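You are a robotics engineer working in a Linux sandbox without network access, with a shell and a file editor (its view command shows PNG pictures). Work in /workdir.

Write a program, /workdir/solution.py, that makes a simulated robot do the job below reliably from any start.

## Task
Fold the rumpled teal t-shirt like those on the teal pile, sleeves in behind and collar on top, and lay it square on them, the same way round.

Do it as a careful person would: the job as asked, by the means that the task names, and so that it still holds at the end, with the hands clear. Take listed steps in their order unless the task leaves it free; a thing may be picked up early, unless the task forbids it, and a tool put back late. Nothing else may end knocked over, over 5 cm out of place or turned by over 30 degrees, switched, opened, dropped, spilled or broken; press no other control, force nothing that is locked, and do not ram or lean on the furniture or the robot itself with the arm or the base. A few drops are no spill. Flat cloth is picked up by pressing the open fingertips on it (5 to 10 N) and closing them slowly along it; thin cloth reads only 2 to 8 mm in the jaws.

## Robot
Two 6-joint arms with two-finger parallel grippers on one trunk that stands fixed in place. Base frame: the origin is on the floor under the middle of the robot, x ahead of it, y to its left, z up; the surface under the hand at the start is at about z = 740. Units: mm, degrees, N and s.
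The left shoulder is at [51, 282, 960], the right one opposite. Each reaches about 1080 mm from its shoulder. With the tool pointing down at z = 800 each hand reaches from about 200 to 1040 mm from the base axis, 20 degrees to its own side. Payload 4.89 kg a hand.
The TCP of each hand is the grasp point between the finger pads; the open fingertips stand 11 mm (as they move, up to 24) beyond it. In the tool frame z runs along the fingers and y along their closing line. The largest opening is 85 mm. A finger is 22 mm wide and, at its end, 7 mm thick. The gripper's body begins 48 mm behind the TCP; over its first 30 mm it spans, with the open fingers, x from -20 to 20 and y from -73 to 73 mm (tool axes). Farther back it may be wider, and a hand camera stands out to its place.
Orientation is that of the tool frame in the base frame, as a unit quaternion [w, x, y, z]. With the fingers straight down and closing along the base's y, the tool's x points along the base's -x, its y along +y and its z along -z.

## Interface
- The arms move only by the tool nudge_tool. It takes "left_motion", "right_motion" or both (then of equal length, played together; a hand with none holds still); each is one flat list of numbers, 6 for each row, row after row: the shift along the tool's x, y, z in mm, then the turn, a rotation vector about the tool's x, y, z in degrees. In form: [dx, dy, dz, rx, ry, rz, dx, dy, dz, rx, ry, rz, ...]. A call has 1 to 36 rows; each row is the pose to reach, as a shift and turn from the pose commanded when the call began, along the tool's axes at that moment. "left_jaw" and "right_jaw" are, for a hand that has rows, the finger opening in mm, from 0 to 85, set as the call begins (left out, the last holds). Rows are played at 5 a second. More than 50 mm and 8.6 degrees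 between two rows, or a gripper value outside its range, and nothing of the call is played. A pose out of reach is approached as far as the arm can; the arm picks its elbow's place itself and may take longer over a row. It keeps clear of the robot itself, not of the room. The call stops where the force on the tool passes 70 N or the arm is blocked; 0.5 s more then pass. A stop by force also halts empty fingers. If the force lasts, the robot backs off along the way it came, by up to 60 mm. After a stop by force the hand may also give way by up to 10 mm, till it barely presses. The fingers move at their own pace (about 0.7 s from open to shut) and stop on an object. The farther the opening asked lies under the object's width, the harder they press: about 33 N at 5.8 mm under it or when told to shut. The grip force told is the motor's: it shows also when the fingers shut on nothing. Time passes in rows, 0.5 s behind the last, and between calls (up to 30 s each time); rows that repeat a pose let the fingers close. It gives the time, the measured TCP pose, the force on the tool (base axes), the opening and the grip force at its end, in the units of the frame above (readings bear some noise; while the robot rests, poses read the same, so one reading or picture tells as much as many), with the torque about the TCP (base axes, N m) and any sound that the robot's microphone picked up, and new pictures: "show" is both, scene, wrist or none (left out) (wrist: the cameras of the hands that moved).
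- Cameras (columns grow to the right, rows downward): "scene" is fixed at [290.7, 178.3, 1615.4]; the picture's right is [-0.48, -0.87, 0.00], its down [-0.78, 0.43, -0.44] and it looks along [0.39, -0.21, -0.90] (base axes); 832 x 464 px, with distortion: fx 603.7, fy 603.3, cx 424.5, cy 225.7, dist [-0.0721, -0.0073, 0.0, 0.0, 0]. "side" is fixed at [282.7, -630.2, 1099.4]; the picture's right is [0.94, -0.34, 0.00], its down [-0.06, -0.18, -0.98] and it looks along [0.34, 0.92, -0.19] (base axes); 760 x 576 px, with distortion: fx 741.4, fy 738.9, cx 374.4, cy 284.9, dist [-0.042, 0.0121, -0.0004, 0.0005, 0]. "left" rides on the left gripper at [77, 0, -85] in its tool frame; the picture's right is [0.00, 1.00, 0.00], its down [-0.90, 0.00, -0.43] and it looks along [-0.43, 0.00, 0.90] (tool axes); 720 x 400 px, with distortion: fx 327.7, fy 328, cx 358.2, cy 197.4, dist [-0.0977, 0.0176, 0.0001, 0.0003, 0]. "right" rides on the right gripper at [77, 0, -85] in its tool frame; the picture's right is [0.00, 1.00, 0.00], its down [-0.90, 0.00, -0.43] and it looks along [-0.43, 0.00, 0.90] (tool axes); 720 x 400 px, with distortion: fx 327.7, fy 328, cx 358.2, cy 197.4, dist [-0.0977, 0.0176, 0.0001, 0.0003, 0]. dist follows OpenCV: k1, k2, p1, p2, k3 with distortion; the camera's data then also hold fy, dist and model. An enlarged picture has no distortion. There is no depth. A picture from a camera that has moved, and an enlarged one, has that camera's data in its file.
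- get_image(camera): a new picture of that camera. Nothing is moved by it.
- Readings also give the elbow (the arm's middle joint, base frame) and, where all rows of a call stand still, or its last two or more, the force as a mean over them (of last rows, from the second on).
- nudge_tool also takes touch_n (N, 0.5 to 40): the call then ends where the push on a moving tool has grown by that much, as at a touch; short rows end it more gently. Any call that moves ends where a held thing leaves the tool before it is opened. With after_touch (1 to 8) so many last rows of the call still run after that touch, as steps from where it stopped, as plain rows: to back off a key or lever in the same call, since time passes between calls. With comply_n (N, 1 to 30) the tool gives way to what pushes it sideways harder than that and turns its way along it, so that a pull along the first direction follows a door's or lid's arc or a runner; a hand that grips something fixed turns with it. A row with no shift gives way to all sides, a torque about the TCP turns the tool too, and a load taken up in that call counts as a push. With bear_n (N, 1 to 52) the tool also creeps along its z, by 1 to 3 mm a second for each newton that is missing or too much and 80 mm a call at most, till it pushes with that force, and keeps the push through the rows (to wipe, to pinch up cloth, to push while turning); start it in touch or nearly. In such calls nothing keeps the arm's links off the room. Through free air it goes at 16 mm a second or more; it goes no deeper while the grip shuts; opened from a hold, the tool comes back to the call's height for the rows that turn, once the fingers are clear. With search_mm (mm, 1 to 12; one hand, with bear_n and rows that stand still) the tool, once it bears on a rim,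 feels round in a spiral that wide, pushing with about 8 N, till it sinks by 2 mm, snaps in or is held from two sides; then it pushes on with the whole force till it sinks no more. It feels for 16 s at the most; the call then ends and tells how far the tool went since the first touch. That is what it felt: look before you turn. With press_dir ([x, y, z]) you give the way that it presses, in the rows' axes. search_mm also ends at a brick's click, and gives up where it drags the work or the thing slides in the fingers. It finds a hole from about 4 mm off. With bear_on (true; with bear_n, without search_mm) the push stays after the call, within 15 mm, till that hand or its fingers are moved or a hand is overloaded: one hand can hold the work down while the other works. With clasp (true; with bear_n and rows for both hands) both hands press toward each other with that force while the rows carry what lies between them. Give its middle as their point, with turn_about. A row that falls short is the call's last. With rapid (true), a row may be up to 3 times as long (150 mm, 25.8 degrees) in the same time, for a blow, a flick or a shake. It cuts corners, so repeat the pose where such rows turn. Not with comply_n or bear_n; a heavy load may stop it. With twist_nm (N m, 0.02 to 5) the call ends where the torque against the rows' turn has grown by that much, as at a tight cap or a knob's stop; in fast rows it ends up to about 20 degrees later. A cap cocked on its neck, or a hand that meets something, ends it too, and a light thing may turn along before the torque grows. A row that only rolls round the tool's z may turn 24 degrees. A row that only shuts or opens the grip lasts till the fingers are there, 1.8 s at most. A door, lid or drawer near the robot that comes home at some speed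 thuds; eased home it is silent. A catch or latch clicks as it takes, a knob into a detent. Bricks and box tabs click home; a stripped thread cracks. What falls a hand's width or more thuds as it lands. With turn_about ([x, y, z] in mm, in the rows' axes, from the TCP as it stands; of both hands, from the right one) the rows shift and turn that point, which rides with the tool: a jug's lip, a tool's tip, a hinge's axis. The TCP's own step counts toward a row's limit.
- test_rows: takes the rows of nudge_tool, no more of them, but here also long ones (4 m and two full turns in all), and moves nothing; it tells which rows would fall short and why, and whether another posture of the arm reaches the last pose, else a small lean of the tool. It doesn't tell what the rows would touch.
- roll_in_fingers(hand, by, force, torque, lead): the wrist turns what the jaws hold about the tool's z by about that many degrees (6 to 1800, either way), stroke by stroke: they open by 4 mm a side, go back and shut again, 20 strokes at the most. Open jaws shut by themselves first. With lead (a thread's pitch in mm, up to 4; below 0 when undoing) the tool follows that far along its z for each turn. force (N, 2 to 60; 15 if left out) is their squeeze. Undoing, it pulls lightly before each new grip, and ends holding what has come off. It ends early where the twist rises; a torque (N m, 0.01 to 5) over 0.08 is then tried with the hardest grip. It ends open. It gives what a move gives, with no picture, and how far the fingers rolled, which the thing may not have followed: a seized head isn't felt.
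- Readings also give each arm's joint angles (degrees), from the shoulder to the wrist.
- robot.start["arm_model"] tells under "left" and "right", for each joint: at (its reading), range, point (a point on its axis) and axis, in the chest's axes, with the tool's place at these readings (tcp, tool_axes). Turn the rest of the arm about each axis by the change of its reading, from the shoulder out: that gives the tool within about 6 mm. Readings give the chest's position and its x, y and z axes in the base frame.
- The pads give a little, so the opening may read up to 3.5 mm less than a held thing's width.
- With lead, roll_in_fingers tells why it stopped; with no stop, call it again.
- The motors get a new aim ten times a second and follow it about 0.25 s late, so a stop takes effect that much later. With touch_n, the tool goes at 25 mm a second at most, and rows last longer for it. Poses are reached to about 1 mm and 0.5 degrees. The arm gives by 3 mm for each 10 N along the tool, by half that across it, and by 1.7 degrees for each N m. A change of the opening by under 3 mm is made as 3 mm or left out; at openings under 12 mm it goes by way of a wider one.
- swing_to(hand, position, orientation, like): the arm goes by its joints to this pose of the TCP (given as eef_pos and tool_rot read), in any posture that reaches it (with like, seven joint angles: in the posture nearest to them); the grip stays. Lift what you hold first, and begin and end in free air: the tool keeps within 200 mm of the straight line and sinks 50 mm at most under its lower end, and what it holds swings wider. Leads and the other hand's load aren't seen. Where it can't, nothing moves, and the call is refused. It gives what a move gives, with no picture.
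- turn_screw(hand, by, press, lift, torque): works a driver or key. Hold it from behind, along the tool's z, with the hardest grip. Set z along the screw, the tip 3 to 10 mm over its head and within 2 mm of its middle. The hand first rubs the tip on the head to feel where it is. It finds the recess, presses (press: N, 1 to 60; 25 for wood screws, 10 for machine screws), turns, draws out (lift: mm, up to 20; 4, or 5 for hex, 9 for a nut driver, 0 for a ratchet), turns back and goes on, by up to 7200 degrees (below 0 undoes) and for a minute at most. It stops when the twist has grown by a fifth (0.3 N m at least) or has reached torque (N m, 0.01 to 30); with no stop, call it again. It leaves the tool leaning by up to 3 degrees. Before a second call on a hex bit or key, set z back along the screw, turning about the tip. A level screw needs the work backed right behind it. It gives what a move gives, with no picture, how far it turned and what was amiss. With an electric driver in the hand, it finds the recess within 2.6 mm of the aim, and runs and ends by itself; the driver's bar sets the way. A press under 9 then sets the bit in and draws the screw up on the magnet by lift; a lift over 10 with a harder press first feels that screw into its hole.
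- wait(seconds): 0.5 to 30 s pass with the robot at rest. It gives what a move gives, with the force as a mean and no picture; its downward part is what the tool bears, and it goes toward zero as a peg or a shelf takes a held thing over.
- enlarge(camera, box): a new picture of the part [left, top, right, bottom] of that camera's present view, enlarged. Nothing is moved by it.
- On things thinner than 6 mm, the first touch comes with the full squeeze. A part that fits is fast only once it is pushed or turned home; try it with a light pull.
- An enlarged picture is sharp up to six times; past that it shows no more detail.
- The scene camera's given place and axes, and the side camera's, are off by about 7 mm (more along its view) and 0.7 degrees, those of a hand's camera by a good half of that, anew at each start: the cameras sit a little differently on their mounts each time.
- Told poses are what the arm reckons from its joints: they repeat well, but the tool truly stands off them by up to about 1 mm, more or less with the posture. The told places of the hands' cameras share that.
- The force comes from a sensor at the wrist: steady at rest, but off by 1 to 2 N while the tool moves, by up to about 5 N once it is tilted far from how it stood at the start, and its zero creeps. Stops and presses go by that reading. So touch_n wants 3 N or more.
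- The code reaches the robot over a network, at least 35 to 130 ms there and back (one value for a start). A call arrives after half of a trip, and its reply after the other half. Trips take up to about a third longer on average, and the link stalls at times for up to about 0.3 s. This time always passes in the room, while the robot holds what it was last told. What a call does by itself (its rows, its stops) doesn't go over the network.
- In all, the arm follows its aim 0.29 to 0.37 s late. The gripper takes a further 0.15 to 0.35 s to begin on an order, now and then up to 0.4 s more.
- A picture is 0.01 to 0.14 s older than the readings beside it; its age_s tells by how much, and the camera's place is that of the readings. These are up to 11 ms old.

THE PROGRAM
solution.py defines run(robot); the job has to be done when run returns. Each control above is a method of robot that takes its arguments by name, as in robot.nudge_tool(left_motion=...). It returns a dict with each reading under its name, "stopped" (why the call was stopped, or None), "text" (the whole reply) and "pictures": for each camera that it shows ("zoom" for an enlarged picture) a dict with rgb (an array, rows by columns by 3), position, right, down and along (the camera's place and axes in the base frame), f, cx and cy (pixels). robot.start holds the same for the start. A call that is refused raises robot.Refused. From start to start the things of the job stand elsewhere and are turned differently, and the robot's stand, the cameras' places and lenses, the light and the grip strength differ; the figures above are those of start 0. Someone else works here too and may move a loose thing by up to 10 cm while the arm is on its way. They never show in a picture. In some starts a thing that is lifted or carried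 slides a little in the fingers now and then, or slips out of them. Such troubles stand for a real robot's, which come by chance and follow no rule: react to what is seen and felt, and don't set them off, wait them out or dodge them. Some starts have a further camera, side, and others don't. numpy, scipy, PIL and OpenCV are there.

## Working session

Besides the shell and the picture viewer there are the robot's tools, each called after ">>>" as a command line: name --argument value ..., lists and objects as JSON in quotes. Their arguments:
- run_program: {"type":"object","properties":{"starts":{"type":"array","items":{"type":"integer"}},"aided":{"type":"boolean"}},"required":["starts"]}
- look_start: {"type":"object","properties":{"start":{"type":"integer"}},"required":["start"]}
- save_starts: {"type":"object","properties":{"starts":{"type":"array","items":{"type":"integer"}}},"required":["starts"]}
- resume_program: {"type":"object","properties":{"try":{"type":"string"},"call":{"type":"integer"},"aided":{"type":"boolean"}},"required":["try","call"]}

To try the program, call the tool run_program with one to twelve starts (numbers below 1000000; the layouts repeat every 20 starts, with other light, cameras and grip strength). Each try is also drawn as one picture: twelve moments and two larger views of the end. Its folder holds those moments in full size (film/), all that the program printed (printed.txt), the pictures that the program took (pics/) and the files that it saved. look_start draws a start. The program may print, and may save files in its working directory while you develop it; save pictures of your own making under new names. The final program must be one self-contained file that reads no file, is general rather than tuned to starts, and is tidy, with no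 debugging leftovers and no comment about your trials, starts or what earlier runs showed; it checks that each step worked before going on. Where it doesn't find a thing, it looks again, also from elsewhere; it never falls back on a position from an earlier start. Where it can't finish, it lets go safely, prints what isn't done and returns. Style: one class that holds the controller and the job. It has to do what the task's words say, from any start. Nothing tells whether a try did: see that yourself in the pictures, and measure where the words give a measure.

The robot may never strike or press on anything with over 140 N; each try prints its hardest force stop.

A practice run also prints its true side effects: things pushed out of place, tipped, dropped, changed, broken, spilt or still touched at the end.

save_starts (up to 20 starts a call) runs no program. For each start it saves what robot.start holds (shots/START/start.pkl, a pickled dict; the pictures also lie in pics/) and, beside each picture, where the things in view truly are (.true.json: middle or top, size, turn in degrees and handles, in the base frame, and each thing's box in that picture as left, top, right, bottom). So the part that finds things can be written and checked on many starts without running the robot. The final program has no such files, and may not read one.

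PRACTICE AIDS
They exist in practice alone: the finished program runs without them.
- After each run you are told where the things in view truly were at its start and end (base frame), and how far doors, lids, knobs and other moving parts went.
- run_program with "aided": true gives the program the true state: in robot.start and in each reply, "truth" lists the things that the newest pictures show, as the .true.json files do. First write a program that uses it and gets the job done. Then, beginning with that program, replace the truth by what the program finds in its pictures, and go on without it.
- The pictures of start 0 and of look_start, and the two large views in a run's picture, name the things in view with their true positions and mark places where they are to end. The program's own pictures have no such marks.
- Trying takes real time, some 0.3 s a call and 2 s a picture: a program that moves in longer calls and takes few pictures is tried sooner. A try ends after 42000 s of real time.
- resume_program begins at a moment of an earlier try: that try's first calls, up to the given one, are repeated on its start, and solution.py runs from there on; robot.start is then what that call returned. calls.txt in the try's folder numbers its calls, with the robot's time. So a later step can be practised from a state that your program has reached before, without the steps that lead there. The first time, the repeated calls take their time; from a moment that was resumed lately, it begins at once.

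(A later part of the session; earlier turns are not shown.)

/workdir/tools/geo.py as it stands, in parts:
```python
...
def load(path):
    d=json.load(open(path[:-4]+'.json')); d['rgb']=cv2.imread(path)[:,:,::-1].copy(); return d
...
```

```bash
cd /workdir; cat dev/wrap.py dev/batch2.py solution.py; cat dev/mock.py dev/mockrun.py
```

```text
"""Logging wrapper for practice runs."""
import os,re,time,pickle,traceback,inspect,numpy as np
import core
from core import *
class TimeUp(Exception): pass
def R(x): return np.round(x).astype(int).tolist() if not np.iscomplexobj(x) else complex(np.round(x))
class Spy:
    def __init__(s,r,limit):
        s.r=r; s.start=r.start; s.Refused=r.Refused; s.calls=[]; s.t0=time.time(); s.f=open('log.txt','a'); s.t=r.start['t']; s.limit=limit; s.truth=None; s.n=0; s.np=0; s.index=[]
    def log(s,*a): print('[%d|%.0f|%.1f]'%(s.n,time.time()-s.t0,s.t),*a,file=s.f,flush=True)
    def where(s):
        return '/'.join(f.function for f in reversed(inspect.stack(0)) if f.filename.endswith('core.py') and f.function not in('send','do_job','attempt','move'))
    def call(s,n,k,extra=False):
        if time.time()-s.t0>s.limit and not extra: raise TimeUp
        o=getattr(s.r,n)(**k); s.n+=1; s.t=o.get('t',s.t); w=s.where()
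        if not extra: s.calls.append((n,k,o))
        if 'left_eef_pos' in o:
            s.log(w,' '.join('%s%s F%s w%.1f'%(h[0].upper(),R(o[h+'_eef_pos']),R(o[h+'_contact_force']),o[h+'_grip_width']) for h in HANDS),o['stopped'] or '', '| '+o['text'][:300] if re.search('short|reach|block|clear',o.get('text','')) else '')
        for c,p in (o.get('pictures') or {}).items():
            s.np+=1; name='v%03d_%s.jpg'%(s.n,c); cv2.imwrite(name,p['rgb'][...,::-1],[1,92]); s.index.append((name,w,s.t,{a:b for a,b in p.items() if a!='rgb'}))
        for t in o.get('truth') or []:
            if t['name']=='teal t-shirt':
                if not s.truth or t.get('own_corners')!=s.truth.get('own_corners'): s.log('   TRUTH',{a:b for a,b in t.items() if a not in('box','name')})
                s.truth=t
        return o
    def __getattr__(s,n): return lambda **k:s.call(n,k)
    def snap(s,*cams):
        for c in cams:
            if c in s.start['pictures']: s.call('get_image',dict(camera=c),True)
    def dump(s): pickle.dump((s.start,s.calls),open('calls.pkl','wb')); pickle.dump(s.index,open('index.pkl','wb'))
class Logged(ShirtFolder):
    V={}
    def log(s,*a): s.robot.log('  ',*a)
    def holding(s): return any(0.3<s.reading[h+'_grip_width']<20 for h in HANDS)
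    def move(s,*st,**k):
        if s.V.get('split') and k.get('speed')==250 and len(st)>4:
            n=len(st)//3
            for part in (st[:n],st[n:2*n],st[2*n:]): super().move(*part,**dict(k,ramp=0.2)); s.robot.snap('side','scene')
            return []
        o=super().move(*st,**k)
        if s.holding() and (len(st)>1 or k.get('speed')in(300,350)): s.robot.snap('side','scene')
        return o
    def plan(s,*a):
        o,h=super().plan(*a); s.log('plan',R(o),R(np.angle(h,deg=True))); return o,h
    def find_corner(s,*a):
        t,i=super().find_corner(*a); s.log('corner',R(t),R(np.angle(i,deg=True))); return t,i
    def find_print(s,*a):
        t=super().find_print(*a); s.log('print',R(t[0]),t[1]); return t
    def match_print(s,*a,**k):
        t=super().match_print(*a,**k); s.log('match',R(t[0]),round(np.angle(t[1],deg=True),1),round(float(t[2]),2)); return t
    def survey(s):
        o=super().survey(); s.log('survey',round(s.table,1),round(s.pile_top,1),{k:np.round(v,2) for k,v in s.pile.items() if k!='stamp'},np.round(s.eye_error,1)); return o
    def let_go(s):
        s.robot.snap('side','scene'); s.log('LET GO'); print('let go at',round(s.robot.t))
        if time.time()-s.robot.t0>s.V.get('last_start',1e9): raise TimeUp
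        super().let_go()
def drive(robot,cls,limit,job=lambda f:f.do_job()):
    spy=Spy(robot,limit); f=cls(spy)
    try: job(f)
    except TimeUp: print('time up',round(spy.t))
    except Exception: spy.log(traceback.format_exc()); print(traceback.format_exc()[-200:])
    try: spy.snap('scene','side')
    finally:
        spy.dump(); pickle.dump({k:v for k,v in f.__dict__.items() if k not in('robot',)},open('state.pkl','wb')); print('end',round(spy.t),round(time.time()-spy.t0))
def start_number():
    m=re.search(r'start(\d+)',os.getcwd()); return int(m.group(1)) if m else 0
from wrap import *
VAR={0:dict(sg=190,op=40,split=1),5:dict(sg=150,op=60,split=1),7:dict(sg=220,op=60),8:dict(sg=190,op=60,split=1),9:dict(sg=150,op=40),18:dict(sg=220,op=40,split=1),
     19:dict(sg=190,op=80),2:dict(sg=190,op=60),4:dict(sg=150,op=80,split=1),16:dict(sg=190,op=60),10:dict(sg=220,op=80),17:dict(sg=150,op=60)}
class F(Logged):
    def hem_is_whole(s,hem): s.log('hem',round(hem)); return super().hem_is_whole(hem)
    def check_half(s,l): s.log('half length',round(l),round(s.folded_length()))
    def match_print(s,*a,**k):
        p,h,sc=super().match_print(*a,**k); return p,h,(max(sc,.5) if sc>.3 and not k else sc)
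    def shoulder_edge(s,pts,across):
        s.log('top edge',[(a,round(pts.real[abs(pts.imag-a)<3].max(initial=-999))) for a in range(-320,321,40)]); return super().shoulder_edge(pts,across)
    def side_pinch(s,g): s.pinch(g,opening=s.V['op'])
def run(robot):
    F.V=dict(VAR.get(start_number(),VAR[0]),last_start=4000)
    core.SHOULDER_GRIP=F.V['sg']; d=(190-F.V['sg'])*0.38; core.HEM_TO_GRIP=623+d; core.GRIP_TO_COLLAR=62-d
    drive(robot,F,10500)
import sys
sys.path.insert(0,'/workdir/dev')
from batch2 import run
"""Kinematic stand-in with a flat-picture renderer: catches program errors, reach and clearance trouble."""
import sys,pickle,json,numpy as np,cv2
from scipy.spatial.transform import Rotation as Rot
H=('left','right'); BASE={'left':np.array([60.,420,960]),'right':np.array([60.,-420,960])}; SG={'left':-1,'right':1}
PILES={k:(650+386j,1) for k in (0,5,7,8,9,18,19)}
PILES.update({2:(450+386j,1),4:(550+386j,1),10:(800+386j,1),14:(800+436j,1),15:(800+436j,1),16:(700+436j,1),17:(750+436j,1),13:(750+486j,1),6:(700+536j,1),3:(750+586j,1),11:(750+586j,1),1:(600+736j,1),12:(850-250j,np.exp(-.25j*np.pi))})
def links(h,p,R):
    z=R[:,2]; W=p-242*z; d=W-BASE[h]; r=np.hypot(d[0],d[1])
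    psi=np.arctan2(d[1],d[0])-SG[h]*np.arcsin(min(1,134/r)); n=np.array([-np.sin(psi),np.cos(psi),0]); u=np.array([np.cos(psi),np.sin(psi),0])
    a5=np.cross(z,n); a5/=np.linalg.norm(a5); W2=W-100*a5; W1=W2-SG[h]*134*n; v=W1-BASE[h]; D=np.linalg.norm(v)
    al=np.arctan2(v[2],v@u)+np.arccos(np.clip((425**2+D*D-392**2)/(2*425*D),-1,1)); E=BASE[h]+425*(np.cos(al)*u+np.array([0,0,np.sin(al)]))
    i=SG[h]*138*n; cam=p+R@[77,0,-85]
    roll=np.degrees(np.arctan2(a5@R[:,1],-a5@R[:,0]))
    return dict(reach=D,roll=roll,caps=[(BASE[h]+i,E+i,55),(E+i,E,55),(E,W1,45),(W1-SG[h]*15*n,W2,46),(W2,W,46),(W+0*z,p-75*z,45),(p-63*z-45*R[:,1],p-63*z+45*R[:,1],20),(p-100*z,cam,22),(p-48*z,p+15*z,10)])
def pts(L): return np.array([np.r_[a+(b-a)*t,r] for a,b,r in L['caps'] for t in np.linspace(0,1,7)])
TEAL=(55,105,103)
SHIRT=np.array([0+246j,430+240j,400+285j,545+345j,625+238j,685+80j,668+40j]); SHIRT=np.r_[SHIRT,np.conj(SHIRT[::-1])]
class Mock:
    Refused=ValueError
    def __init__(s,k):
        s.k=k; s.start=pickle.load(open(f'/workdir/shots/{k}/start.pkl','rb')); s.d={a:b for a,b in s.start.items() if a!='pictures'}; s.d['t']=0
        s.P,s.E=PILES[k]; s.warn={}; s.stage=''; s.pics=[]
        T=[t for t in json.load(open(f'/workdir/shots/{k}/pics/000_scene.true.json'))['things'] if t['name']=='teal t-shirt'][0]
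        c=complex(*T['centre'][:2]); s.draw([c+np.exp(1j*np.arange(9)*.7)*np.array([130,100,140,110,150,100,140,120,135])],(c+20*s.E,s.E))
        s.cmd={h:s.pose(h) for h in H}
    def px(s,p): q=(np.asarray(p)-s.P)/s.E; return np.stack([(q.imag+1500)/2,(q.real+900)/2],-1)
    def poly(s,p,c): cv2.fillPoly(s.tex,[np.int32(np.round(s.px(p)*16))],c,cv2.LINE_AA,4)
    def rect(s,o,e,a0,a1,b0,b1,c): s.poly(o+e*np.array([a0+1j*b0,a1+1j*b0,a1+1j*b1,a0+1j*b1]),c)
    def stamp(s,o,e):
        W=(205,205,195)
        for b in np.linspace(-86,86,16): s.rect(o,e,-10,10,b-3,b+3,W)
        for b in np.linspace(-66,66,16): s.rect(o,e,-38,-32,b-2,b+2,W)
        s.rect(o,e,25,105,-22,22,W); s.rect(o,e,29,101,-18,18,TEAL); s.rect(o,e,45,85,-3,3,(200,180,60))
    def draw(s,polys,stamp=None):
        s.tex=np.full((900,1100,3),30,np.uint8); R=lambda *a:s.rect(s.P,s.E,*a)
        R(-250,900,-1290,700,(170,165,155)); R(-190,-30,-1000,-745,(170,140,30)); R(0,110,-1020,-835,(150,60,40)); R(230,420,-1250,-830,(90,90,90))
        for p in polys: s.poly(p,TEAL)
        if stamp: s.stamp(*stamp)
        s.low=s.tex; s.tex=np.zeros_like(s.low)
        s.poly(s.P+s.E*np.array([-182+141j,158+141j,182+80j,168,182-80j,158-141j,-182-141j]),TEAL); s.stamp(s.P-85*s.E,s.E); s.top=s.tex
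    def pose(s,h):
        q=s.d[h+'_tool_rot']; return np.array(s.d[h+'_eef_pos'],float),Rot.from_quat([*q[1:],q[0]]).as_matrix()
    def picture(s,h):
        p,R=s.pose(h); c=dict(position=p+R@[77,0,-85],right=R@[0,1,0],down=R@[-.903,0,-.43],along=R@[-.43,0,.903],f=328.,fy=328.,cx=358.,cy=197.,dist=[0,0,0,0,0])
        v,u=np.mgrid[:400,:720]; ray=((u-358)/328)[...,None]*c['right']+((v-197)/328)[...,None]*c['down']+c['along']; out=[]
        for z,tex in ((742,s.low),(777,s.top)):
            t=(z-c['position'][2])/np.minimum(ray[...,2],-1e-3); q=np.float32(s.px(c['position'][0]+t*ray[...,0]+1j*(c['position'][1]+t*ray[...,1])))
            out.append(cv2.remap(tex,q[...,0],q[...,1],cv2.INTER_LINEAR))
        c['rgb']=np.where(out[1][...,1:2]>60,out[1],out[0]); s.pics.append(c); return c
    def note(s,what,v):
        key=(s.stage,what); s.warn[key]=max(s.warn.get(key,0),round(float(v)))
    def check(s,poses):
        Q={}
        for h in H:
            L=links(h,*poses[h]); Q[h]=q=pts(L)
            if L['reach']>812: s.note(h+' reach',L['reach']-812)
            if L['reach']<200: s.note(h+' near',200-L['reach'])
            if abs(L['roll'])>172: s.note(h+' roll',abs(L['roll']))
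            loc=(q[:,0]+1j*q[:,1]-s.P)/s.E
            for nm,v in (('wall',(loc.imag+q[:,3]).max()-234),('backwall',(loc.real+q[:,3]).max()-465),('table',(745-q[:-7,2]+q[:-7,3])[loc.real[:-7]>-280].max(initial=-1)),
                 ('clutter',np.minimum.reduce([-820-loc.imag+q[:,3],loc.real+q[:,3]+10,np.where(loc.real+q[:,3]>220,1020,880)-q[:,2]+q[:,3]]).max())):
                if v>0: s.note(h+' '+nm,v)
        g=(np.linalg.norm(Q['left'][:,None,:3]-Q['right'][None,:,:3],axis=2)-Q['left'][:,None,3]-Q['right'][None,:,3]).min()
        if g<30: s.note('arms close',30-g)
    def nudge_tool(s,**k):
        rows={h:np.reshape(k[h+'_motion'],(-1,6)) for h in H if h+'_motion' in k}; n=len(next(iter(rows.values()))); assert 1<=n<=36 and all(len(r)==n for r in rows.values())
        m=3 if k.get('rapid') else 1; cur=dict(s.cmd); s.d['stopped']=None
        for i in range(n):
            for h,r in rows.items():
                p0,R0=s.cmd[h]; p=p0+R0@r[i,:3]; R=R0@Rot.from_rotvec(r[i,3:],degrees=True).as_matrix()
                if np.linalg.norm(p-cur[h][0])>50*m or np.degrees(Rot.from_matrix(cur[h][1].T@R).magnitude())>8.6*m: s.note('ROW TOO LONG',np.degrees(Rot.from_matrix(cur[h][1].T@R).magnitude()))
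                cur[h]=(p,R)
                if 'touch_n' in k:
                    q=(complex(*p[:2])-s.P)/s.E; z=803 if abs(q.real)<180 and abs(q.imag)<140 else 764
                    if p[2]<z: p[2]=z; s.d['stopped']='touch'
            s.check(cur)
            if s.d['stopped']: break
        s.cmd=cur; s.d['t']+=n*.2+.65
        for h in rows:
            p,R=cur[h]; q=Rot.from_matrix(R).as_quat(); s.d[h+'_eef_pos']=p.round(1).tolist(); s.d[h+'_tool_rot']=[q[3],*q[:3]]
            s.d[h+'_contact_force']=[0,0,8 if p[2]<770 else 0]
            if h+'_jaw' in k:
                if k[h+'_jaw']==0: s.d['t']+=1.6/len(rows)
                s.d[h+'_grip_width']=max(k[h+'_jaw'],2)
        s.before_picture()
        return dict(s.d,pictures={h:s.picture(h) for h in rows} if k.get('show') else {})
    def before_picture(s): pass
    def get_image(s,camera): s.before_picture(); return {'pictures':{camera:s.picture(camera)}}
import sys,traceback,numpy as np
sys.path.insert(0,'/workdir/dev')
import core
from core import *
from mock import Mock,SHIRT
class F(ShirtFolder):
    def stage(s,n): s.robot.stage=n; s.times.append((n,round(s.robot.d['t'])))
    def plan(s,*a):
        o,h=super().plan(*a); m=s.robot; s.plans.append((m.stage,complex(np.round((o-m.P)/m.E)),round(np.angle(h/m.E,deg=True))))
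        if m.stage=='print' and len(a[1]): s.pending=lambda:m.draw([o+h*np.array([-220+40j,-220-40j,290-60j,290+60j])])
        if m.stage=='hem':
            sp=s.held_span(); l=SIDE[OTHER[s.upper]]; s.k+=1
            m.draw([o+h*np.array([240+.5j*sp,240-.5j*sp,-100-200j*l,(-190+120j*l)])])
        if m.stage=='top':
            e=-h; hem=o+h*580
            m.draw([hem+e*SHIRT],(hem+e*410,e) if (h.real<0 if s.flip else h.real>0) else None)
        if m.stage=='half':
            L=s.folded_length(); hem=o+h*(L/2-685)
            P=SHIRT.copy(); P=np.where(P.real<685-L,685-L+1j*P.imag,P)
            s.pending=lambda:m.draw([hem+h*P],(hem+h*410,h))
        return o,h
    def check_grip(s,*h):
        if s.pending: s.pending(); s.pending=None
    def check_half(s,l): s.plans.append(('len',round(l),round(s.folded_length())))
    def hem_is_whole(s,hem): return s.k>=2
def go(k,flip=False):
    m=Mock(k); f=F(m); f.times=[]; f.plans=[]; f.pending=None; f.k=0; f.flip=flip
    try:
        f.stage('survey'); near=f.survey()
        f.stage('print'); f.upper=f.take_by_print(near)
        f.stage('hem'); f.take_hem(f.upper)
        f.stage('top'); fr=f.lay_top_flat()
        f.stage('half'); fr=f.fold_in_half(*fr)
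        f.stage('pile'); f.fold_onto_pile(*fr)
        f.stage('end')
    except Exception: print(traceback.format_exc()[-100:])
    print(k,m.P,f.times[-1],f.plans[4:]); print('   warn',m.warn,flush=True)
    return m,f
if __name__=='__main__':
    for k in map(int,sys.argv[1:]): go(k); go(k,True)
```

```bash
cd /workdir; sed -n 280,470p dev/core.py; cat tools/lg.py tools/vs.py tools/top.py tools/hem.py; nproc; free -g
```

```text
        stages = []
        for part in np.linspace(0, 1, 9)[1:]:
            risen = min(1, part / via * (2 - part / via)) if part < via else 1
            moved = part ** 2 * (3 - 2 * part)
            middle, span, angle = (pair[0] + (pair[1] - pair[0]) * moved for pair in (middles, spans, angles))
            heights = {hand: start[hand][1] + (goal[hand][1] - start[hand][1]) * risen for hand in HANDS}
            half = np.sqrt(span ** 2 - (heights['left'] - heights['right']) ** 2) / 2
            stage = {}
            for hand in HANDS:
                rolls = [np.angle(stops[hand][2] / self.outward(hand, stops[hand][0]), deg=True) for stops in (start, goal)]
                place = middle + SIDE[hand] * half * 1j * turn(angle)
                facing = self.outward(hand, place) * turn(rolls[0] + (rolls[1] - rolls[0]) * moved)
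                stage[hand] = (place, heights[hand], facing, start[hand][3] + (goal[hand][3] - start[hand][3]) * moved)
            stages.append(stage)
        return stages

    def held_span(self):
        return np.linalg.norm(np.subtract(self.reading['left_eef_pos'], self.reading['right_eef_pos']))

    def overreach(self, hand, place, height):
        """By how much a place is too far for a hand, or too near the robot."""
        distance = abs(place - self.shoulder[hand])
        if height == 0:
            far = distance - 890
        else:
            far = np.hypot(distance, self.table + height - self.shoulder_z) - 1010
        return np.maximum(np.maximum(far, 0), np.maximum(330 - distance, 330 - place.real))

    # ---------------------------------------------------------------- seeing

    def vantage(self, hand, target, height, facing=None):
        """The stop from which a hand's camera, at that height, sees a target most steeply."""
        outward = self.outward(hand, target)
        facing = outward if facing is None else facing
        for lean in np.arange(0, 43, 3) * outward:
            axes = tool_axes(np.angle(facing, deg=True), lean)
            sight = axes.apply([-np.tan(np.radians(VIEW_MIDDLE)), 0, 1])
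            x, y, above = sight * height / sight[2] - axes.apply(CAMERA)
            stop = target + complex(x, y), above, facing, lean
            if self.stretch(hand, stop[0], above, lean) < STRETCH_LIMIT:
                break
        return stop

    def look(self, target, facing=None, height=620):
        """A picture from above, by the hand nearest the pile, with both hands empty."""
        stop = self.vantage(self.eye, target, height, facing)
        self.move({self.eye: stop, OTHER[self.eye]: self.parking(OTHER[self.eye])}, rest=2)
        picture = dict(self.robot.get_image(camera=self.eye)['pictures'][self.eye])
        error = self.eye_error * stop[2]
        picture['position'] = np.subtract(picture['position'], [error.real, error.imag, 0])
        return [picture]

    def top_view(self, pictures, places, height):
        """The colours at places of a level plane, from the steepest picture; black if unseen."""
        view = np.zeros(places.shape + (3,), np.float32)
        steepest = np.zeros(places.shape, np.float32)
        for picture in pictures:
            rays = (np.dstack([places.real, places.imag, np.full(places.shape, self.table + height)])
                    - picture['position']).astype(np.float32)
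            depth = np.maximum(rays @ np.float32(picture['along']), 1)
            x, y = rays @ np.float32(picture['right']) / depth, rays @ np.float32(picture['down']) / depth
            square = np.minimum(x * x + y * y, 3)
            lens = 1 + picture['dist'][0] * square + picture['dist'][1] * square ** 2
            column = picture['f'] * x * lens + picture['cx']
            row = picture['fy'] * y * lens + picture['cy']
            steepness = -rays[..., 2] / np.linalg.norm(rays, axis=2)
            better = ((column > 1) & (column < picture['rgb'].shape[1] - 2) & (row > 1) & (row < FINGER_ROW)
                      & (steepness > steepest))
            colours = cv2.GaussianBlur(picture['rgb'], (0, 0), 0.7)
            view[better] = cv2.remap(colours, np.float32(column), np.float32(row), cv2.INTER_LINEAR)[better]
            steepest[better] = steepness[better]
        return view

    @staticmethod
    def cloth_and_ink(view):
        """Where a view shows teal cloth, and how strongly that is printed on."""
        red, green, blue = np.moveaxis(view + 4, 2, 0)
        teal = morph((green > 1.3 * red) & (blue > 1.2 * red) & (blue < 1.13 * green), cv2.MORPH_OPEN, 4)
        if not teal.any():
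            return teal, np.zeros(teal.shape, np.float32)
        cloth = morph(teal, cv2.MORPH_CLOSE, 16)
        holes = ndimage.binary_fill_holes(cloth) & ~cloth
        cloth |= holes & ~morph(morph(holes, cv2.MORPH_OPEN, 28), cv2.MORPH_DILATE, 12)
        ink = (red - np.median(red[teal] / green[teal]) * green) / np.median(green[teal])
        return cloth, np.float32(np.clip((ink - 0.15) / 0.4, 0, 1) * morph(cloth, cv2.MORPH_ERODE, 12))

    def on_pile(self, places, margin):
        local = (places - self.pile['middle']) / self.pile['heading']
        return ((abs(local.real) < self.pile['length'] / 2 + margin)
                & (abs(local.imag) < self.pile['width'] / 2 + margin))

    def see_shirt(self, pictures, places, height=3):
        """The masks of the loose shirt and of its print."""
        cloth, ink = self.cloth_and_ink(self.top_view(pictures, places, height))
        found = patches(morph(cloth & ~self.on_pile(places, 15), cv2.MORPH_OPEN, 8), 2000)
        if not found:
            raise RuntimeError('the shirt is not where it was looked for')
        return found[0], ink * found[0]

    @staticmethod
    def box(points):
        """Middle, direction, length and width of the least rectangle round points."""
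        middle, sides, angle = cv2.minAreaRect(np.float32(np.c_[points.real, points.imag]))
        return complex(*middle), turn(angle if sides[0] > sides[1] else angle + 90), max(sides), min(sides)

    def measure_pile(self, near):
        """Notes the pile's place, size and heading, and the print on it."""
        for _ in range(2):
            pictures = self.look(near, self.pile and self.pile['heading'])
            places = grid(near, 1, 330, 330)
            cloth, ink = self.cloth_and_ink(self.top_view(pictures, places, self.pile_top - 10))
            found = patches(morph(cloth, cv2.MORPH_OPEN, 8), 40000)
            if not found:
                raise RuntimeError('the pile is not where it was seen')
            cloth = min(found, key=lambda patch: abs(places[patch].mean() - near))
            middle, heading, length, width = self.box(places[cloth])
            settled, near = abs(middle - near) < 20, middle
            if settled:
                break
        # The print's lines of text lie square to the heading, and its logo toward the collar.
        printed = (ink > 0.3) & cloth
        marks, weights = places[printed] - middle, ink[printed]

        def profile(direction):
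            counts = np.histogram((marks / direction).real, np.arange(-200, 201), weights=weights)[0]
            return ndimage.gaussian_filter1d(counts, 1.5)

        heading = max(heading * turn(np.arange(-6, 6.1, 0.25)), key=lambda direction: (profile(direction) ** 2).sum())
        text = ndimage.gaussian_filter1d(profile(heading), 8).argmax() - 200
        if sum(np.percentile((marks / heading).real, (2, 98))) < 2 * text:
            heading, text = -heading, -text
        local = marks / heading
        across = np.percentile(local.imag[abs(local.real - text) < 15], (1, 99)).mean()
        lettering = middle + heading * complex(text, across)
        stamp = self.cloth_and_ink(self.top_view(pictures, grid(lettering, heading, 140, 140), self.pile_top))[1]
        self.pile = dict(middle=middle, heading=heading, length=length, width=width, lettering=lettering,
                         stamp=stamp * (abs(grid(-40, 1, 140, 140)) < 125))

    def find_pile_again(self):
        """Follows the pile, by its print, if it has been moved."""
        middle, lettering, heading = (self.pile[key] for key in ('middle', 'lettering', 'heading'))
        places = grid(lettering, heading, 200, 200)
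        ink = self.cloth_and_ink(self.top_view(self.look(middle, heading), places, self.pile_top))[1]
        seen, turned, score = self.match_print(places, ink)
        if score < 0.6:
            raise RuntimeError('the top of the pile is not seen')
        self.pile.update(middle=seen + (middle - lettering) * turned / heading, lettering=seen, heading=turned)

    def match_print(self, places, ink, spread=30):
        """Place and heading of the print's lettering in a view, and how well it matches."""
        ink = cv2.GaussianBlur(ink, (0, 0), 1.3)
        stamp = cv2.GaussianBlur(np.float32(self.pile['stamp']), (0, 0), 1.3)
        half = len(stamp) // 2
        padded = np.pad(ink, half)

        def match(angle):
            turned = cv2.warpAffine(stamp, cv2.getRotationMatrix2D((half, half), angle, 1), stamp.shape)
            overlap = cv2.matchTemplate(padded, turned, cv2.TM_CCORR)
            row, column = np.unravel_index(overlap.argmax(), overlap.shape)
            seen = padded[row:row + len(stamp), column:column + len(stamp)]
            return overlap.max() / (np.linalg.norm(turned) * np.linalg.norm(seen) + 1e-6), angle, places[row, column]

        angle = max(map(match, np.arange(-spread, spread + 1, 3.0)))[1]
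        score, angle, place = max(map(match, angle + np.arange(-2, 2.1, 0.5)))
        return place, unit(places[1, 0] - places[0, 0]) * turn(angle), score

    def find_corner(self, pictures, near, direction):
        """The shirt's farthest point in a direction, and the way from there into the cloth."""
        places = grid(near, 1, 400, 400)
        points = places[self.see_shirt(pictures, places)[0]]
        extent = (points / direction).real
        tip = points[extent > extent.max() - 3].mean()
        return tip, unit(points[abs(points - tip) < 60].mean() - tip)

    # ------------------------------------------------------------- the table

    def survey(self):
        """Finds the pile, the shirt and the free part of the table; returns the shirt's place."""
        start = {hand: self.stop_of(hand)[0] for hand in HANDS}
        pictures = []
        for ahead, lean in ((300, 0), (500, 20), (560, 38)):
            pictures += self.move({hand: (complex(min(ahead, place.real), place.imag), 600, 1, lean)
                                   for hand, place in start.items()}, rest=2, show='wrist')
        places = self.floor_plan
        view = self.top_view(pictures, places, 10)
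        found = patches(morph(self.cloth_and_ink(view)[0], cv2.MORPH_OPEN, 30), 20000)[:2]
        if len(found) < 2:
            raise RuntimeError('the shirt and the pile were not both found')
        heap, pile = sorted(found, key=lambda patch: patch.sum() / np.prod(self.box(places[patch])[2:]))
        shirt = places[heap].mean()
        self.eye = self.nearer_hand(places[pile].mean())
import sys,re
run=sys.argv[1]; a,b=int(sys.argv[2]),int(sys.argv[3]); 
for l in open(f'/workdir/runs/{run}/log.txt'):
    m=re.match(r'\[(\d+)\|(\d+)\|([\d.]+)\](.*)',l)
    if not m: print(l.rstrip()[:200]); continue
    if not a<=int(m[1])<=b: continue
    t=m[4]
    if 'TRUTH' in t:
        if len(sys.argv)>4:
            d=eval(t[t.index('{'):]); print(m[1],'   T',[[round(v) for v in c] for c in d['own_corners']],[round(v) for v in d['neck']],d.get('lies_open'))
        continue
    t=re.sub(r'take_by_print|take_hem|lay_top_flat|fold_in_half|fold_onto_pile',lambda k:k[0].split('_')[-1],t).replace(', ',',').replace('pinch_corner/','')
    print(m[1],m[3],t.strip()[:230])
"""vs.py run first last cams cols w : sheet of logged pictures"""
import sys,pickle,os
sys.path.insert(0,'/workdir/tools')
from sheet import sheet
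def pick(run,a,b,cams):
    idx=pickle.load(open(f'/workdir/runs/{run}/index.pkl','rb'))
    return [(f'/workdir/runs/{run}/{n}',f'{run[4:]} {n[1:-4]} {w[:24]}') for n,w,t,c in idx if a<=int(n[1:4])<=b and n[5:-4] in cams]
if __name__=='__main__':
    run,a,b,cams,cols,w=sys.argv[1:7]; L=pick(run,int(a),int(b),cams.split(','))
    sheet([f for f,_ in L],sys.argv[7] if len(sys.argv)>7 else '/workdir/view/a.png',int(cols),int(w),[l for _,l in L]); print(len(L))
import sys,pickle,numpy as np,cv2
sys.path.insert(0,'/workdir/tools')
from geo import ortho
def cam(run,n):
    idx=pickle.load(open(f'/workdir/runs/{run}/index.pkl','rb'))
    name,w,t,c=[i for i in idx if (i[0][1:-4]==n if isinstance(n,str) else int(i[0][1:4])==n)][0]
    return dict(c,rgb=cv2.imread(f'/workdir/runs/{run}/{name}'))
def top(run,n,mid,z=745,h=250,res=1,gain=1.6):
    im=ortho(cam(run,n),mid.real-h,mid.real+h,mid.imag-h,mid.imag+h,z,res); return cv2.convertScaleAbs(im,alpha=gain)
def px(p,mid,h=250,res=1): return (int((mid.imag+h-p.imag)/res),int((mid.real+h-p.real)/res))
import sys,re,numpy as np
for run in sys.argv[1:]:
    print('==',run); L=R=None; last=None; pend=None
    for l in open(f'/workdir/runs/{run}/log.txt'):
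        m=re.match(r'\[(\d+)\|(\d+)\|([\d.]+)\](.*)',l)
        if not m: continue
        t=m[4]; p=re.search(r'L(\[.*?\]) F(\[.*?\]) w([\d.]+) R(\[.*?\]) F(\[.*?\]) w([\d.]+)(.*)',t)
        if p:
            w=t.split()[0]; nL,nR=np.array(eval(p[1])),np.array(eval(p[4]))
            if L is not None and max(nL[2],nR[2])>1250 and 'look' not in w and 'survey' not in w and min(float(p[3]),float(p[6]))<15: pend=(m[1],m[3],w,p[3],p[6],p[7])
            elif p[7].strip() and 'survey' not in w: print('  ',m[1],w,p[7][:90])
            L,R=nL,nR
        elif 'TRUTH' in t and pend:
            d=eval(t[t.index('{'):]); C=np.array(d['own_corners']+[d['neck']])
            print('  ',*pend[:3],'w',pend[3],pend[4],'span',round(np.linalg.norm(L-R)),'L',np.linalg.norm(C-L,axis=1).round().astype(int),'R',np.linalg.norm(C-R,axis=1).round().astype(int),'drop',(max(L[2],R[2])-C[:,2]).round().astype(int),pend[5][:40]); pend=None
        elif t.strip().startswith('hem') or 'LET GO' in t: print('        ',t.strip())
2
               total        used        free      shared  buff/cache   available
Mem:               3           0           3           0           0           3
Swap:              0           0           0
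```

View /workdir/start0/pics/000_scene.png

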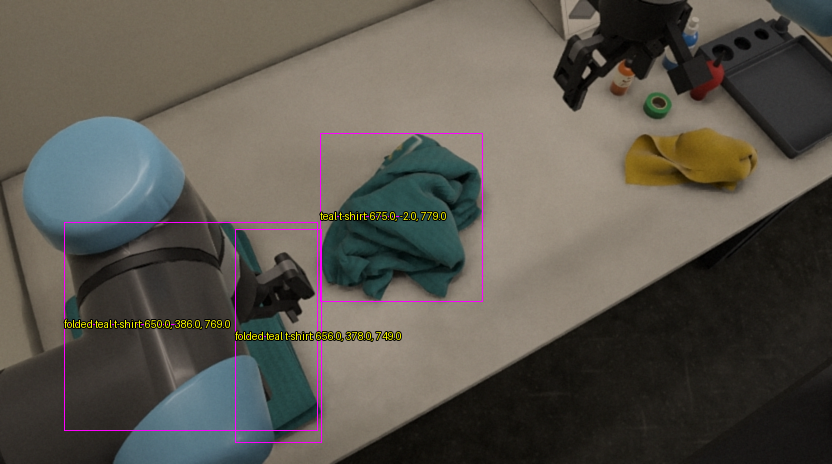

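```bash
cd /workdir; for r in runs/*; do echo $r $(tail -n 1 $r/log.txt 2>/dev/null | cut -c1-30) $(tail -n 1 $r/printed.txt | cut -c1-60); done; sed -n 470,485p dev/core.py; cat tools/geo.py tools/sheet.py; python3 - <<'E'
import json,numpy as np
for k in range(20):
    T=[t for t in json.load(open(f'/workdir/shots/{k}/pics/000_scene.true.json'))['things'] if t['name']=='teal t-shirt'][0]
    c=np.array(T['centre'])
    print(k,np.round(c),np.round(np.array(T['own_corners'])-[c[0],c[1],740]).astype(int).tolist(),np.round(np.array(T['neck'])-[c[0],c[1],740]))
E
```

```text
runs/002_start4 KeyError: 't'
runs/003_start4 [1038|17.9] end
runs/004_start0 [2406|46.4] [{'name': 'teal t-shirt', 'centre': [910.0, -100
runs/004_start18 [2932|56.5] [{'name': 'teal t-shirt', 'centre': [655.0, 272.
runs/004_start19 [2835|53.0] [{'name': 'teal t-shirt', 'centre': [879.0, 18.0
runs/004_start20 [2279|49.6] [{'name': 'teal t-shirt', 'centre': [845.0, -63.
runs/004_start25 [2134|45.6] [{'name': 'teal t-shirt', 'centre': [836.0, -41.
runs/004_start27 [2434|43.7] [{'name': 'teal t-shirt', 'centre': [641.0, 202.
runs/004_start28 [2176|73.5] [{'name': 'teal t-shirt', 'centre': [891.0, -108
runs/004_start29 [2542|48.5] [{'name': 'teal t-shirt', 'centre': [842.0, -42.
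runs/004_start5 [2227|42.2] [{'name': 'teal t-shirt', 'centre': [655.0, 154.
runs/004_start7 [2422|44.9] [{'name': 'teal t-shirt', 'centre': [920.0, -124
runs/004_start8 [2729|47.2] [{'name': 'teal t-shirt', 'centre': [918.0, -187
runs/004_start9 [2679|50.6] [{'name': 'teal t-shirt', 'centre': [963.0, -142
runs/005_start0 end 2421
runs/006_start5 end 2492
runs/007_start40 739.7 37.5
runs/007_start41 739.9 38.5
runs/007_start42 739.3 35.9
runs/007_start43 739.7 38.7
runs/007_start46 739.8 39.0
runs/007_start50 739.8 38.8
runs/007_start52 739.9 38.3
runs/007_start54 739.7 38.7
runs/008_start0 [90|7203|135.3] LET GO end 135 7220
runs/008_start10 [93|7498|137.0] LET GO end 137 7516
runs/008_start16 [99|7925|165.1] look L[629, 43 end 165 7930
runs/008_start17 [86|5633|123.5] TRUTH {'cen end 124 5633
runs/008_start18 [74|4896|103.1] LET GO end 103 4898
runs/008_start19 [112|7988|178.7] look L[580, 3 end 179 7992
runs/008_start2 [91|7288|129.2] LET GO end 129 7299
runs/008_start4 [105|7339|146.3] LET GO end 146 7350
runs/008_start5 [101|8027|141.4] LET GO end 141 8030
runs/008_start7 [90|6983|125.0] LET GO end 125 6992
runs/008_start8 [90|6227|121.1] LET GO end 121 6237
runs/008_start9 [67|4441|90.8] TRUTH {'cent end 91 4441
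        self.eye = self.nearer_hand(places[pile].mean())
        self.measure_pile(places[pile].mean())
        self.map_table(self.top_view(pictures, places, 0), heap)
        bare = (self.clearance > 60) & ~morph(heap, cv2.MORPH_DILATE, 200)
        self.table += self.feel_height(places[bare][abs(places[bare] - shirt).argmin()], 0)
        self.pile_top = self.feel_height(self.pile['middle'] - 100 * self.pile['heading'], self.pile_top + 20)
        self.adjust_eye()
        return shirt

    def adjust_eye(self):
        """Finds how far the camera's pictures lie off, from two views of the pile's print."""
        self.measure_pile(self.pile['middle'])
        heading = self.pile['heading']
        sideways = -1j * self.work_side * heading
        places = grid(self.pile['lettering'], heading, 160, 160)
        ink = self.cloth_and_ink(self.top_view(self.look(self.pile['middle'], sideways), places, self.pile_top))[1]
import numpy as np, cv2, json
def load(path):
    d=json.load(open(path[:-4]+'.json')); d['rgb']=cv2.imread(path)[:,:,::-1].copy(); return d
def project(c,P):
    P=np.asarray(P,float)-np.array(c['position'])
    z=P@np.array(c['along']); x=P@np.array(c['right'])/z; y=P@np.array(c['down'])/z
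    k=c.get('dist')
    if k is not None:
        r2=np.minimum(x*x+y*y,2.5); s=1+k[0]*r2+k[1]*r2*r2+k[4]*r2**3
        x,y=x*s+2*k[2]*x*y+k[3]*(r2+2*x*x), y*s+k[2]*(r2+2*y*y)+2*k[3]*x*y
    u=c['f']*x+c['cx']; v=c.get('fy',c['f'])*y+c['cy']
    u=np.where(z>0,u,-1e4)
    return np.stack([u,v],-1)
def ortho(c,x0,x1,y0,y1,z=740,res=1.5):
    xs=np.arange(x1,x0,-res); ys=np.arange(y1,y0,-res)
    X,Y=np.meshgrid(xs,ys,indexing='ij')
    uv=project(c,np.stack([X,Y,np.full_like(X,z)],-1)).astype(np.float32)
    return cv2.remap(c['rgb'],uv[...,0],uv[...,1],cv2.INTER_CUBIC)
def grid(im,x0,x1,y0,y1,res,step=100):
    im=im.copy()
    for x in range(int(np.ceil(x0/step))*step,int(x1),step):
        r=int((x1-x)/res); cv2.line(im,(0,r),(12,r),(255,255,0),1); cv2.putText(im,str(x),(14,r+4),0,0.4,(255,255,0),1)
        for y in range(int(np.ceil(y0/step))*step,int(y1),step):
            cv2.circle(im,(int((y1-y)/res),r),1,(255,0,0),-1)
    for y in range(int(np.ceil(y0/step))*step,int(y1),step):
        r=int((y1-y)/res); cv2.line(im,(r,0),(r,12),(255,255,0),1); cv2.putText(im,str(y),(r-12,24),0,0.4,(255,255,0),1)
    return im
import sys, cv2, numpy as np
def sheet(files, out, cols=3, w=640, labels=None):
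    ims=[]
    for i,f in enumerate(files):
        im=cv2.imread(f) if isinstance(f,str) else f
        if im is None: im=np.zeros((100,180,3),np.uint8)
        im=cv2.resize(im,(w,int(im.shape[0]*w/im.shape[1])),interpolation=cv2.INTER_AREA)
        lab=labels[i] if labels else (f if isinstance(f,str) else str(i))
        cv2.putText(im,lab[-50:],(4,14),0,0.45,(0,255,255),1)
        ims.append(im)
    h=max(i.shape[0] for i in ims)
    rows=(len(ims)+cols-1)//cols
    S=np.zeros((rows*h,cols*w,3),np.uint8)
    for k,im in enumerate(ims):
        S[(k//cols)*h:(k//cols)*h+im.shape[0],(k%cols)*w:(k%cols+1)*w]=im
    cv2.imwrite(out,S)
if __name__=='__main__':
    sheet(sys.argv[4:],sys.argv[1],int(sys.argv[2]),int(sys.argv[3]))
0 [675.  -2. 779.] [[-88, 99, 2], [-31, 39, 2], [-44, -53, 1], [-11, 145, 1]] [101. -67.   2.]
1 [564. 389. 779.] [[-121, 54, 2], [-45, 23, 2], [-18, -67, 1], [-70, 128, 1]] [120. -19.   2.]
2 [393. -30. 779.] [[-108, 77, 2], [-39, 32, 2], [-31, -62, 1], [-43, 139, 1]] [113. -42.   2.]
3 [743. 203. 779.] [[-126, 39, 2], [-47, 17, 2], [-10, -69, 1], [-84, 118, 1]] [121.  -5.   2.]
4 [526.   4. 779.] [[-87, 101, 2], [-31, 40, 2], [-46, -52, 1], [-8, 145, 1]] [100. -69.   2.]
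5 [593.  -7. 779.] [[-132, 7, 2], [-50, 5, 2], [7, -69, 1], [-111, 94, 1]] [119.  24.   2.]
6 [604. 124. 779.] [[-126, 40, 2], [-47, 18, 2], [-11, -68, 1], [-83, 119, 1]] [121.  -6.   2.]
7 [582. -16. 779.] [[-129, 32, 2], [-48, 15, 2], [-7, -69, 1], [-91, 113, 1]] [121.   2.   2.]
8 [603. -21. 779.] [[-93, 94, 2], [-33, 37, 2], [-42, -56, 1], [-18, 144, 1]] [105. -62.   2.]
9 [652. -17. 779.] [[-88, 99, 2], [-31, 39, 2], [-45, -53, 1], [-11, 145, 1]] [101. -67.   2.]
10 [718. -35. 779.] [[-122, 52, 2], [-45, 22, 2], [-18, -67, 1], [-72, 126, 1]] [120. -17.   2.]
11 [694. 240. 779.] [[-118, 60, 2], [-43, 25, 2], [-22, -66, 1], [-62, 131, 1]] [119. -26.   2.]
12 [ 530. -482.  779.] [[-37, 128, 2], [-12, 49, 2], [-63, -29, 1], [52, 136, 1]] [  62. -104.    2.]
13 [659. 101. 779.] [[-122, 50, 2], [-45, 22, 2], [-16, -67, 1], [-73, 126, 1]] [121. -16.   2.]
14 [712.  30. 779.] [[-113, 69, 2], [-42, 28, 2], [-28, -64, 1], [-53, 135, 1]] [116. -35.   2.]
15 [736.  55. 779.] [[-110, 74, 2], [-40, 30, 2], [-29, -62, 1], [-47, 138, 1]] [115. -39.   2.]
16 [631.  42. 779.] [[-131, 24, 2], [-49, 12, 2], [-3, -70, 1], [-98, 107, 1]] [120.   9.   2.]
17 [741.  40. 779.] [[-129, 27, 2], [-48, 13, 2], [-4, -69, 1], [-95, 110, 1]] [121.   6.   2.]
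18 [635.  30. 779.] [[-126, 40, 2], [-47, 18, 2], [-11, -68, 1], [-84, 119, 1]] [121.  -6.   2.]
19 [624. -17. 779.] [[-129, 27, 2], [-48, 13, 2], [-4, -69, 1], [-94, 110, 1]] [121.   6.   2.]
```

```bash
cd /workdir; python3 tools/hem.py 008_start0 008_start5 008_start7 008_start8 008_start9 008_start18 008_start19 008_start2 008_start4 008_start16 008_start10 008_start17 | cut -c1-190
```

```text
== 008_start0
   24 44.5 take_by_print w 0.0 5.1 span 377 L [327 282 215 280 280] R [543 539 282 338 139] drop [540 524 280 336 132]   
   33 59.2 take_hem w 3.7 5.1 span 337 L [317 229 436 472 418] R [525 438 293 349 151] drop [313 232 293 348 129]   
         hem 266
   47 76.8 take_hem w 3.7 4.8 span 451 L [ 41 268 505 532 508] R [487 447 296 352 151] drop [ 24 244 292 349 140]   
         hem 373
   61 100.4 take_hem w 2.4 4.4 span 417 L [284 189 405 407 480] R [513 475 298 346 154] drop [277 191 269 309 147]   
         hem 220
   75 119.4 take_hem w 5.1 4.1 span 447 L [111  43 425 421 509] R [510 471 302 347 155] drop [103  42 270 308 149]   
         hem 240
         LET GO
== 008_start5
   24 41.5 take_by_print w 0.0 8.9 span 380 L [296 292 241 272 341] R [559 553 283 288  73] drop [550 541 281 277  71]   
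   33 54.1 take_hem w 3.2 7.6 span 300 L [241 336 432 367 326] R [395 450 288 295  89] drop [243 339 286 285  79]   
         hem 286
   47 70.2 take_hem w 1.9 5.9 span 359 L [421  37 521 446 364] R [516 384 319 308  88] drop [417  29 313 306  76]   
         hem 420
   61 93.0 lay_top_flat w 1.9 3.5 span 345 L [315  33 561 691 682] R [ 36 363 611 560 686] drop [ 20  27 554 556 660]   
   77 114.3 fold_in_half w 3.2 3.5 span 287 L [582 429 196 345 248] R [586 554 377 198 162] drop [563 426 196 195 132]   
   99 fold_onto_pile  stopped in row 3 (left hand): the held thing left the tool; the commanded pose is now the
         LET GO
== 008_start7
   24 39.5 take_by_print w 0.0 8.0 span 381 L [282 276 257 297 366] R [552 551 328 285  64] drop [540 537 320 271  51]   
   33 51.1 take_hem w 3.2 7.2 span 322 L [281 259 505 377 317] R [444 440 325 292  82] drop [282 262 315 284  73]   
         hem 263
   47 70.6 take_hem w 2.8 6.8 span 373 L [118  52 514 427 361] R [401 396 326 304  86] drop [125  55 323 298  74]   
         hem 212
   61 91.1 take_hem w 2.8 6.0 span 422 L [133 312 442 459 417] R [438 490 316 310  92] drop [137 303 293 301  80]   
         hem 232
   75 112.1 take_hem w 2.0 5.6 span 443 L [324 154 368 403 461] R [450 479 309 311 112] drop [307 158 248 273 102]   
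         hem 271
         LET GO
== 008_start8
   24 39.6 take_by_print w 0.0 6.4 span 378 L [339 288 238 307 306] R [549 543 285 325 139] drop [548 534 284 317 133]   
   33 50.9 take_hem w 2.4 5.6 span 335 L [324 265 471 463 387] R [509 437 311 341 150] drop [322 264 309 340 143]   
         hem 297
   47 71.5 take_hem w 4.0 5.2 span 454 L [ 21 233 523 550 484] R [469 482 314 344 149] drop [ 17 232 303 343 149]   
         hem 265
   61 88.2 take_hem w 1.6 5.2 span 421 L [301 208 387 410 447] R [510 485 304 326 149] drop [300 210 260 295 148]   
         hem 231
   75 108.2 take_hem w 1.6 5.2 span 451 L [294  52 375 395 461] R [428 454 301 325 148] drop [273  57 241 277 146]   
         hem 261
         LET GO
== 008_start9
   24 42.2 take_by_print w 0.0 5.9 span 375 L [326 305 193 287 318] R [554 552 315 321 128] drop [550 543 310 315 121]   
   33 53.9 take_hem w 3.1 5.1 span 333 L [328 254 433 433 383] R [483 452 303 332 133] drop [331 255 302 329 116]   
         hem 271
   47 70.9 take_hem w 3.9 5.1 span 416 L [ 26  21 484 473 461] R [428 396 308 332 135] drop [ 27   8 299 325 127]   
         hem 370
   61 90.8 take_hem w 0.0 4.7 span 415 L [745 707 602 513 440] R [567 555 317 336 130] drop [555 543 297 334 121]   
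         LET GO
== 008_start18
   24 40.9 take_by_print w 0.0 6.7 span 378 L [378 330 233 333 327] R [561 546 283 341 125] drop [561 540 278 328 119]   
   33 54.6 take_hem w 3.5 5.1 span 332 L [233 346 434 444 371] R [441 492 285 350 140] drop [233 350 285 346 128]   
         hem 291
   47 71.9 take_hem w 2.9 4.8 span 411 L [404  24 531 518 454] R [519 425 311 354 141] drop [393  20 310 350 129]   
         hem 448
   61 92.1 lay_top_flat w 2.9 2.4 span 368 L [326  24 566 670 697] R [ 71 382 648 565 673] drop [ 51  20 562 563 661]   
         LET GO
== 008_start19
   24 42.7 take_by_print w 0.0 7.1 span 387 L [281 275 218 278 364] R [546 547 303 289 114] drop [535 532 301 275  96]   
   33 54.8 take_hem w 0.0 6.9 span 292 L [650 633 458 401 286] R [554 541 304 302 127] drop [549 533 297 301 116]   
         LET GO
   38 57.5 let_go/release w 44.9 6.9 span 299 L [713 696 506 456 318] R [555 541 305 303 127] drop [614 599 363 367 181]   
   39 59.5 let_go w 44.9 6.9 span 601 L [768 748 667 587 559] R [554 541 304 302 127] drop [548 533 297 301 116]   
   52 83.7 take_by_print w 44.9 5.3 span 381 L [297 332 170 307 269] R [403 409 357 204 252] drop [401 401 340 197 245]   
   61 96.0 take_hem w 1.2 4.8 span 333 L [492  95 476 468 450] R [451 307 350 343 255] drop [438  83 342 340 246]   
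         hem 451
   76 116.0 lay_top_flat w 1.2 4.4 span 370 L [394  92 514 672 660] R [ 33 333 669 556 681] drop [ 27  61 507 559 644]   
   91 136.6 fold_in_half w 3.7 3.2 span 338 L [717 609 137 361 180] R [619 735 369 156 212] drop [617 602 137 156  86]   
   105 167.4 fold_onto_pile w 8.1 6.9 span 246 L [355 118 160 489 145] R [450 286 265 508 323] drop [356 120 158 483 141]   
== 008_start2
   24 41.7 take_by_print w 0.0 6.4 span 328 L [300 272 168 186 277] R [559 557 293 325 116] drop [558 543 291 317 104]   
   34 54.4 take_hem w 3.2 6.0 span 334 L [314 273 444 416 379] R [475 446 305 334 130] drop [317 277 305 326 116]   
         hem 285
   48 75.3 take_hem w 3.6 4.8 span 387 L [ 87  65 518 454 432] R [418 425 318 338 128] drop [ 86  57 315 329 120]   
         hem 230
   62 95.0 take_hem w 2.8 4.3 span 427 L [128 252 460 451 473] R [466 488 308 338 128] drop [128 242 296 320 122]   
         hem 197
   76 115.1 take_hem w 2.8 4.3 span 445 L [298 182 397 387 483] R [464 484 299 328 134] drop [288 184 256 278 131]   
         hem 244
         LET GO
== 008_start4
   24 take_by_print  stopped in row 4 (right hand): the held thing left the tool; the commanded pose is now th
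         LET GO
   39 65.6 take_by_print w 45.2 8.5 span 341 L [300 266 214 241 299] R [530 529 318 280  81] drop [530 524 309 264  75]   
   48 80.0 take_hem w 3.6 8.1 span 336 L [285 201 525 400 351] R [476 450 318 287  92] drop [285 193 303 282  82]   
         hem 275
   62 96.1 take_hem w 4.0 7.5 span 390 L [ 48 169 468 445 407] R [407 353 307 292  96] drop [ 45 147 300 284  88]   
         hem 286
   76 113.2 take_hem w 3.6 7.5 span 408 L [234 189 394 422 431] R [489 456 298 286 104] drop [228 192 266 273  98]   
         hem 254
   90 133.5 take_hem w 4.0 7.2 span 424 L [217  51 364 405 440] R [445 444 294 283 104] drop [218  52 242 257  98]   
         hem 233
         LET GO
== 008_start16
   25 46.5 take_by_print w 0.0 8.3 span 391 L [340 319 216 349 380] R [538 541 289 280  91] drop [537 537 285 258  75]   
   34 64.2 take_hem w 5.6 7.7 span 292 L [299 276 345 355 314] R [409 435 284 303 113] drop [304 276 271 291 102]   
         hem 284
   48 85.4 take_hem w 2.9 6.7 span 370 L [454  38 483 449 380] R [528 395 304 311 116] drop [446  33 301 307 104]   
         hem 464
   62 108.5 lay_top_flat w 1.9 4.0 span 376 L [360  31 548 683 696] R [ 25 394 646 564 691] drop [ 19  25 545 558 667]   
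   77 130.0 fold_in_half w 2.4 3.5 span 494 L [414  44 523 552 507] R [576 493 537 185 195] drop [404  43 466 177 175]   
   80 fold_in_half   | t: 134.6
   92 156.1 fold_onto_pile w 2.4 8.8 span 175 L [178 318  23 509 392] R [ 91 280 183 461 377] drop [ 94 284  22 463 377]   
   95 fold_onto_pile   | t: 159.0
== 008_start10
   25 45.4 take_by_print w 0.0 7.5 span 468 L [354 379 338 403 470] R [543 542 334 320 130] drop [528 528 328 313 111]   
   34 59.6 take_hem w 3.6 6.8 span 286 L [313 270 469 443 310] R [478 460 329 332 150] drop [306 258 324 332 127]   
         hem 319
   49 78.6 take_hem w 3.1 6.5 span 387 L [ 32 135 521 530 407] R [415 424 328 335 156] drop [ 18 133 323 334 147]   
         hem 358
   63 99.9 take_hem w 3.1 6.0 span 404 L [232 222 416 446 426] R [490 474 314 321 158] drop [225 226 288 310 152]   
         hem 239
   77 120.6 take_hem w 3.9 6.0 span 442 L [109  29 418 453 457] R [478 466 311 318 162] drop [109  20 276 300 156]   
         hem 251
         LET GO
== 008_start17
   23 40.5 take_by_print w 0.0 7.5 span 421 L [379 369 349 349 407] R [546 558 339 246  52] drop [544 547 336 223  31]   
   33 57.6 take_hem w 4.4 6.8 span 334 L [ 37 470 316 243 337] R [363 491 294 215  46] drop [ 25 452 256 151  45]   
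         hem 449
   47 78.1 lay_top_flat w 4.4 2.9 span 379 L [ 36 396 726 538 686] R [406  33 585 671 703] drop [ 24  29 585 533 667]   
   53 84.2 lay_top_flat w 4.4 2.9 span 384 L [ 36 403 700 523 669] R [404  37 561 655 687] drop [ 22  22 560 522 649]   
   68 104.8 fold_in_half w 3.6 4.7 span 260 L [602 681 374 102 182] R [643 603 174 305 137] drop [600 596 154  96  91]   
   71 107.6 fold_in_half w 3.6 4.7 span 262 L [555 623 377 105 180] R [591 545 186 305 157] drop [554 560 189  98 114]   | t: 107.6
   74 fold_in_half/release   | t: 109.7
   82 123.5 fold_onto_pile w 3.1 2.3 span 63 L [557 444  29 570 344] R [548 430  67 549 356] drop [543 438  17 550 328]  stopped in row 12 (right hand): the for
         LET GO
```

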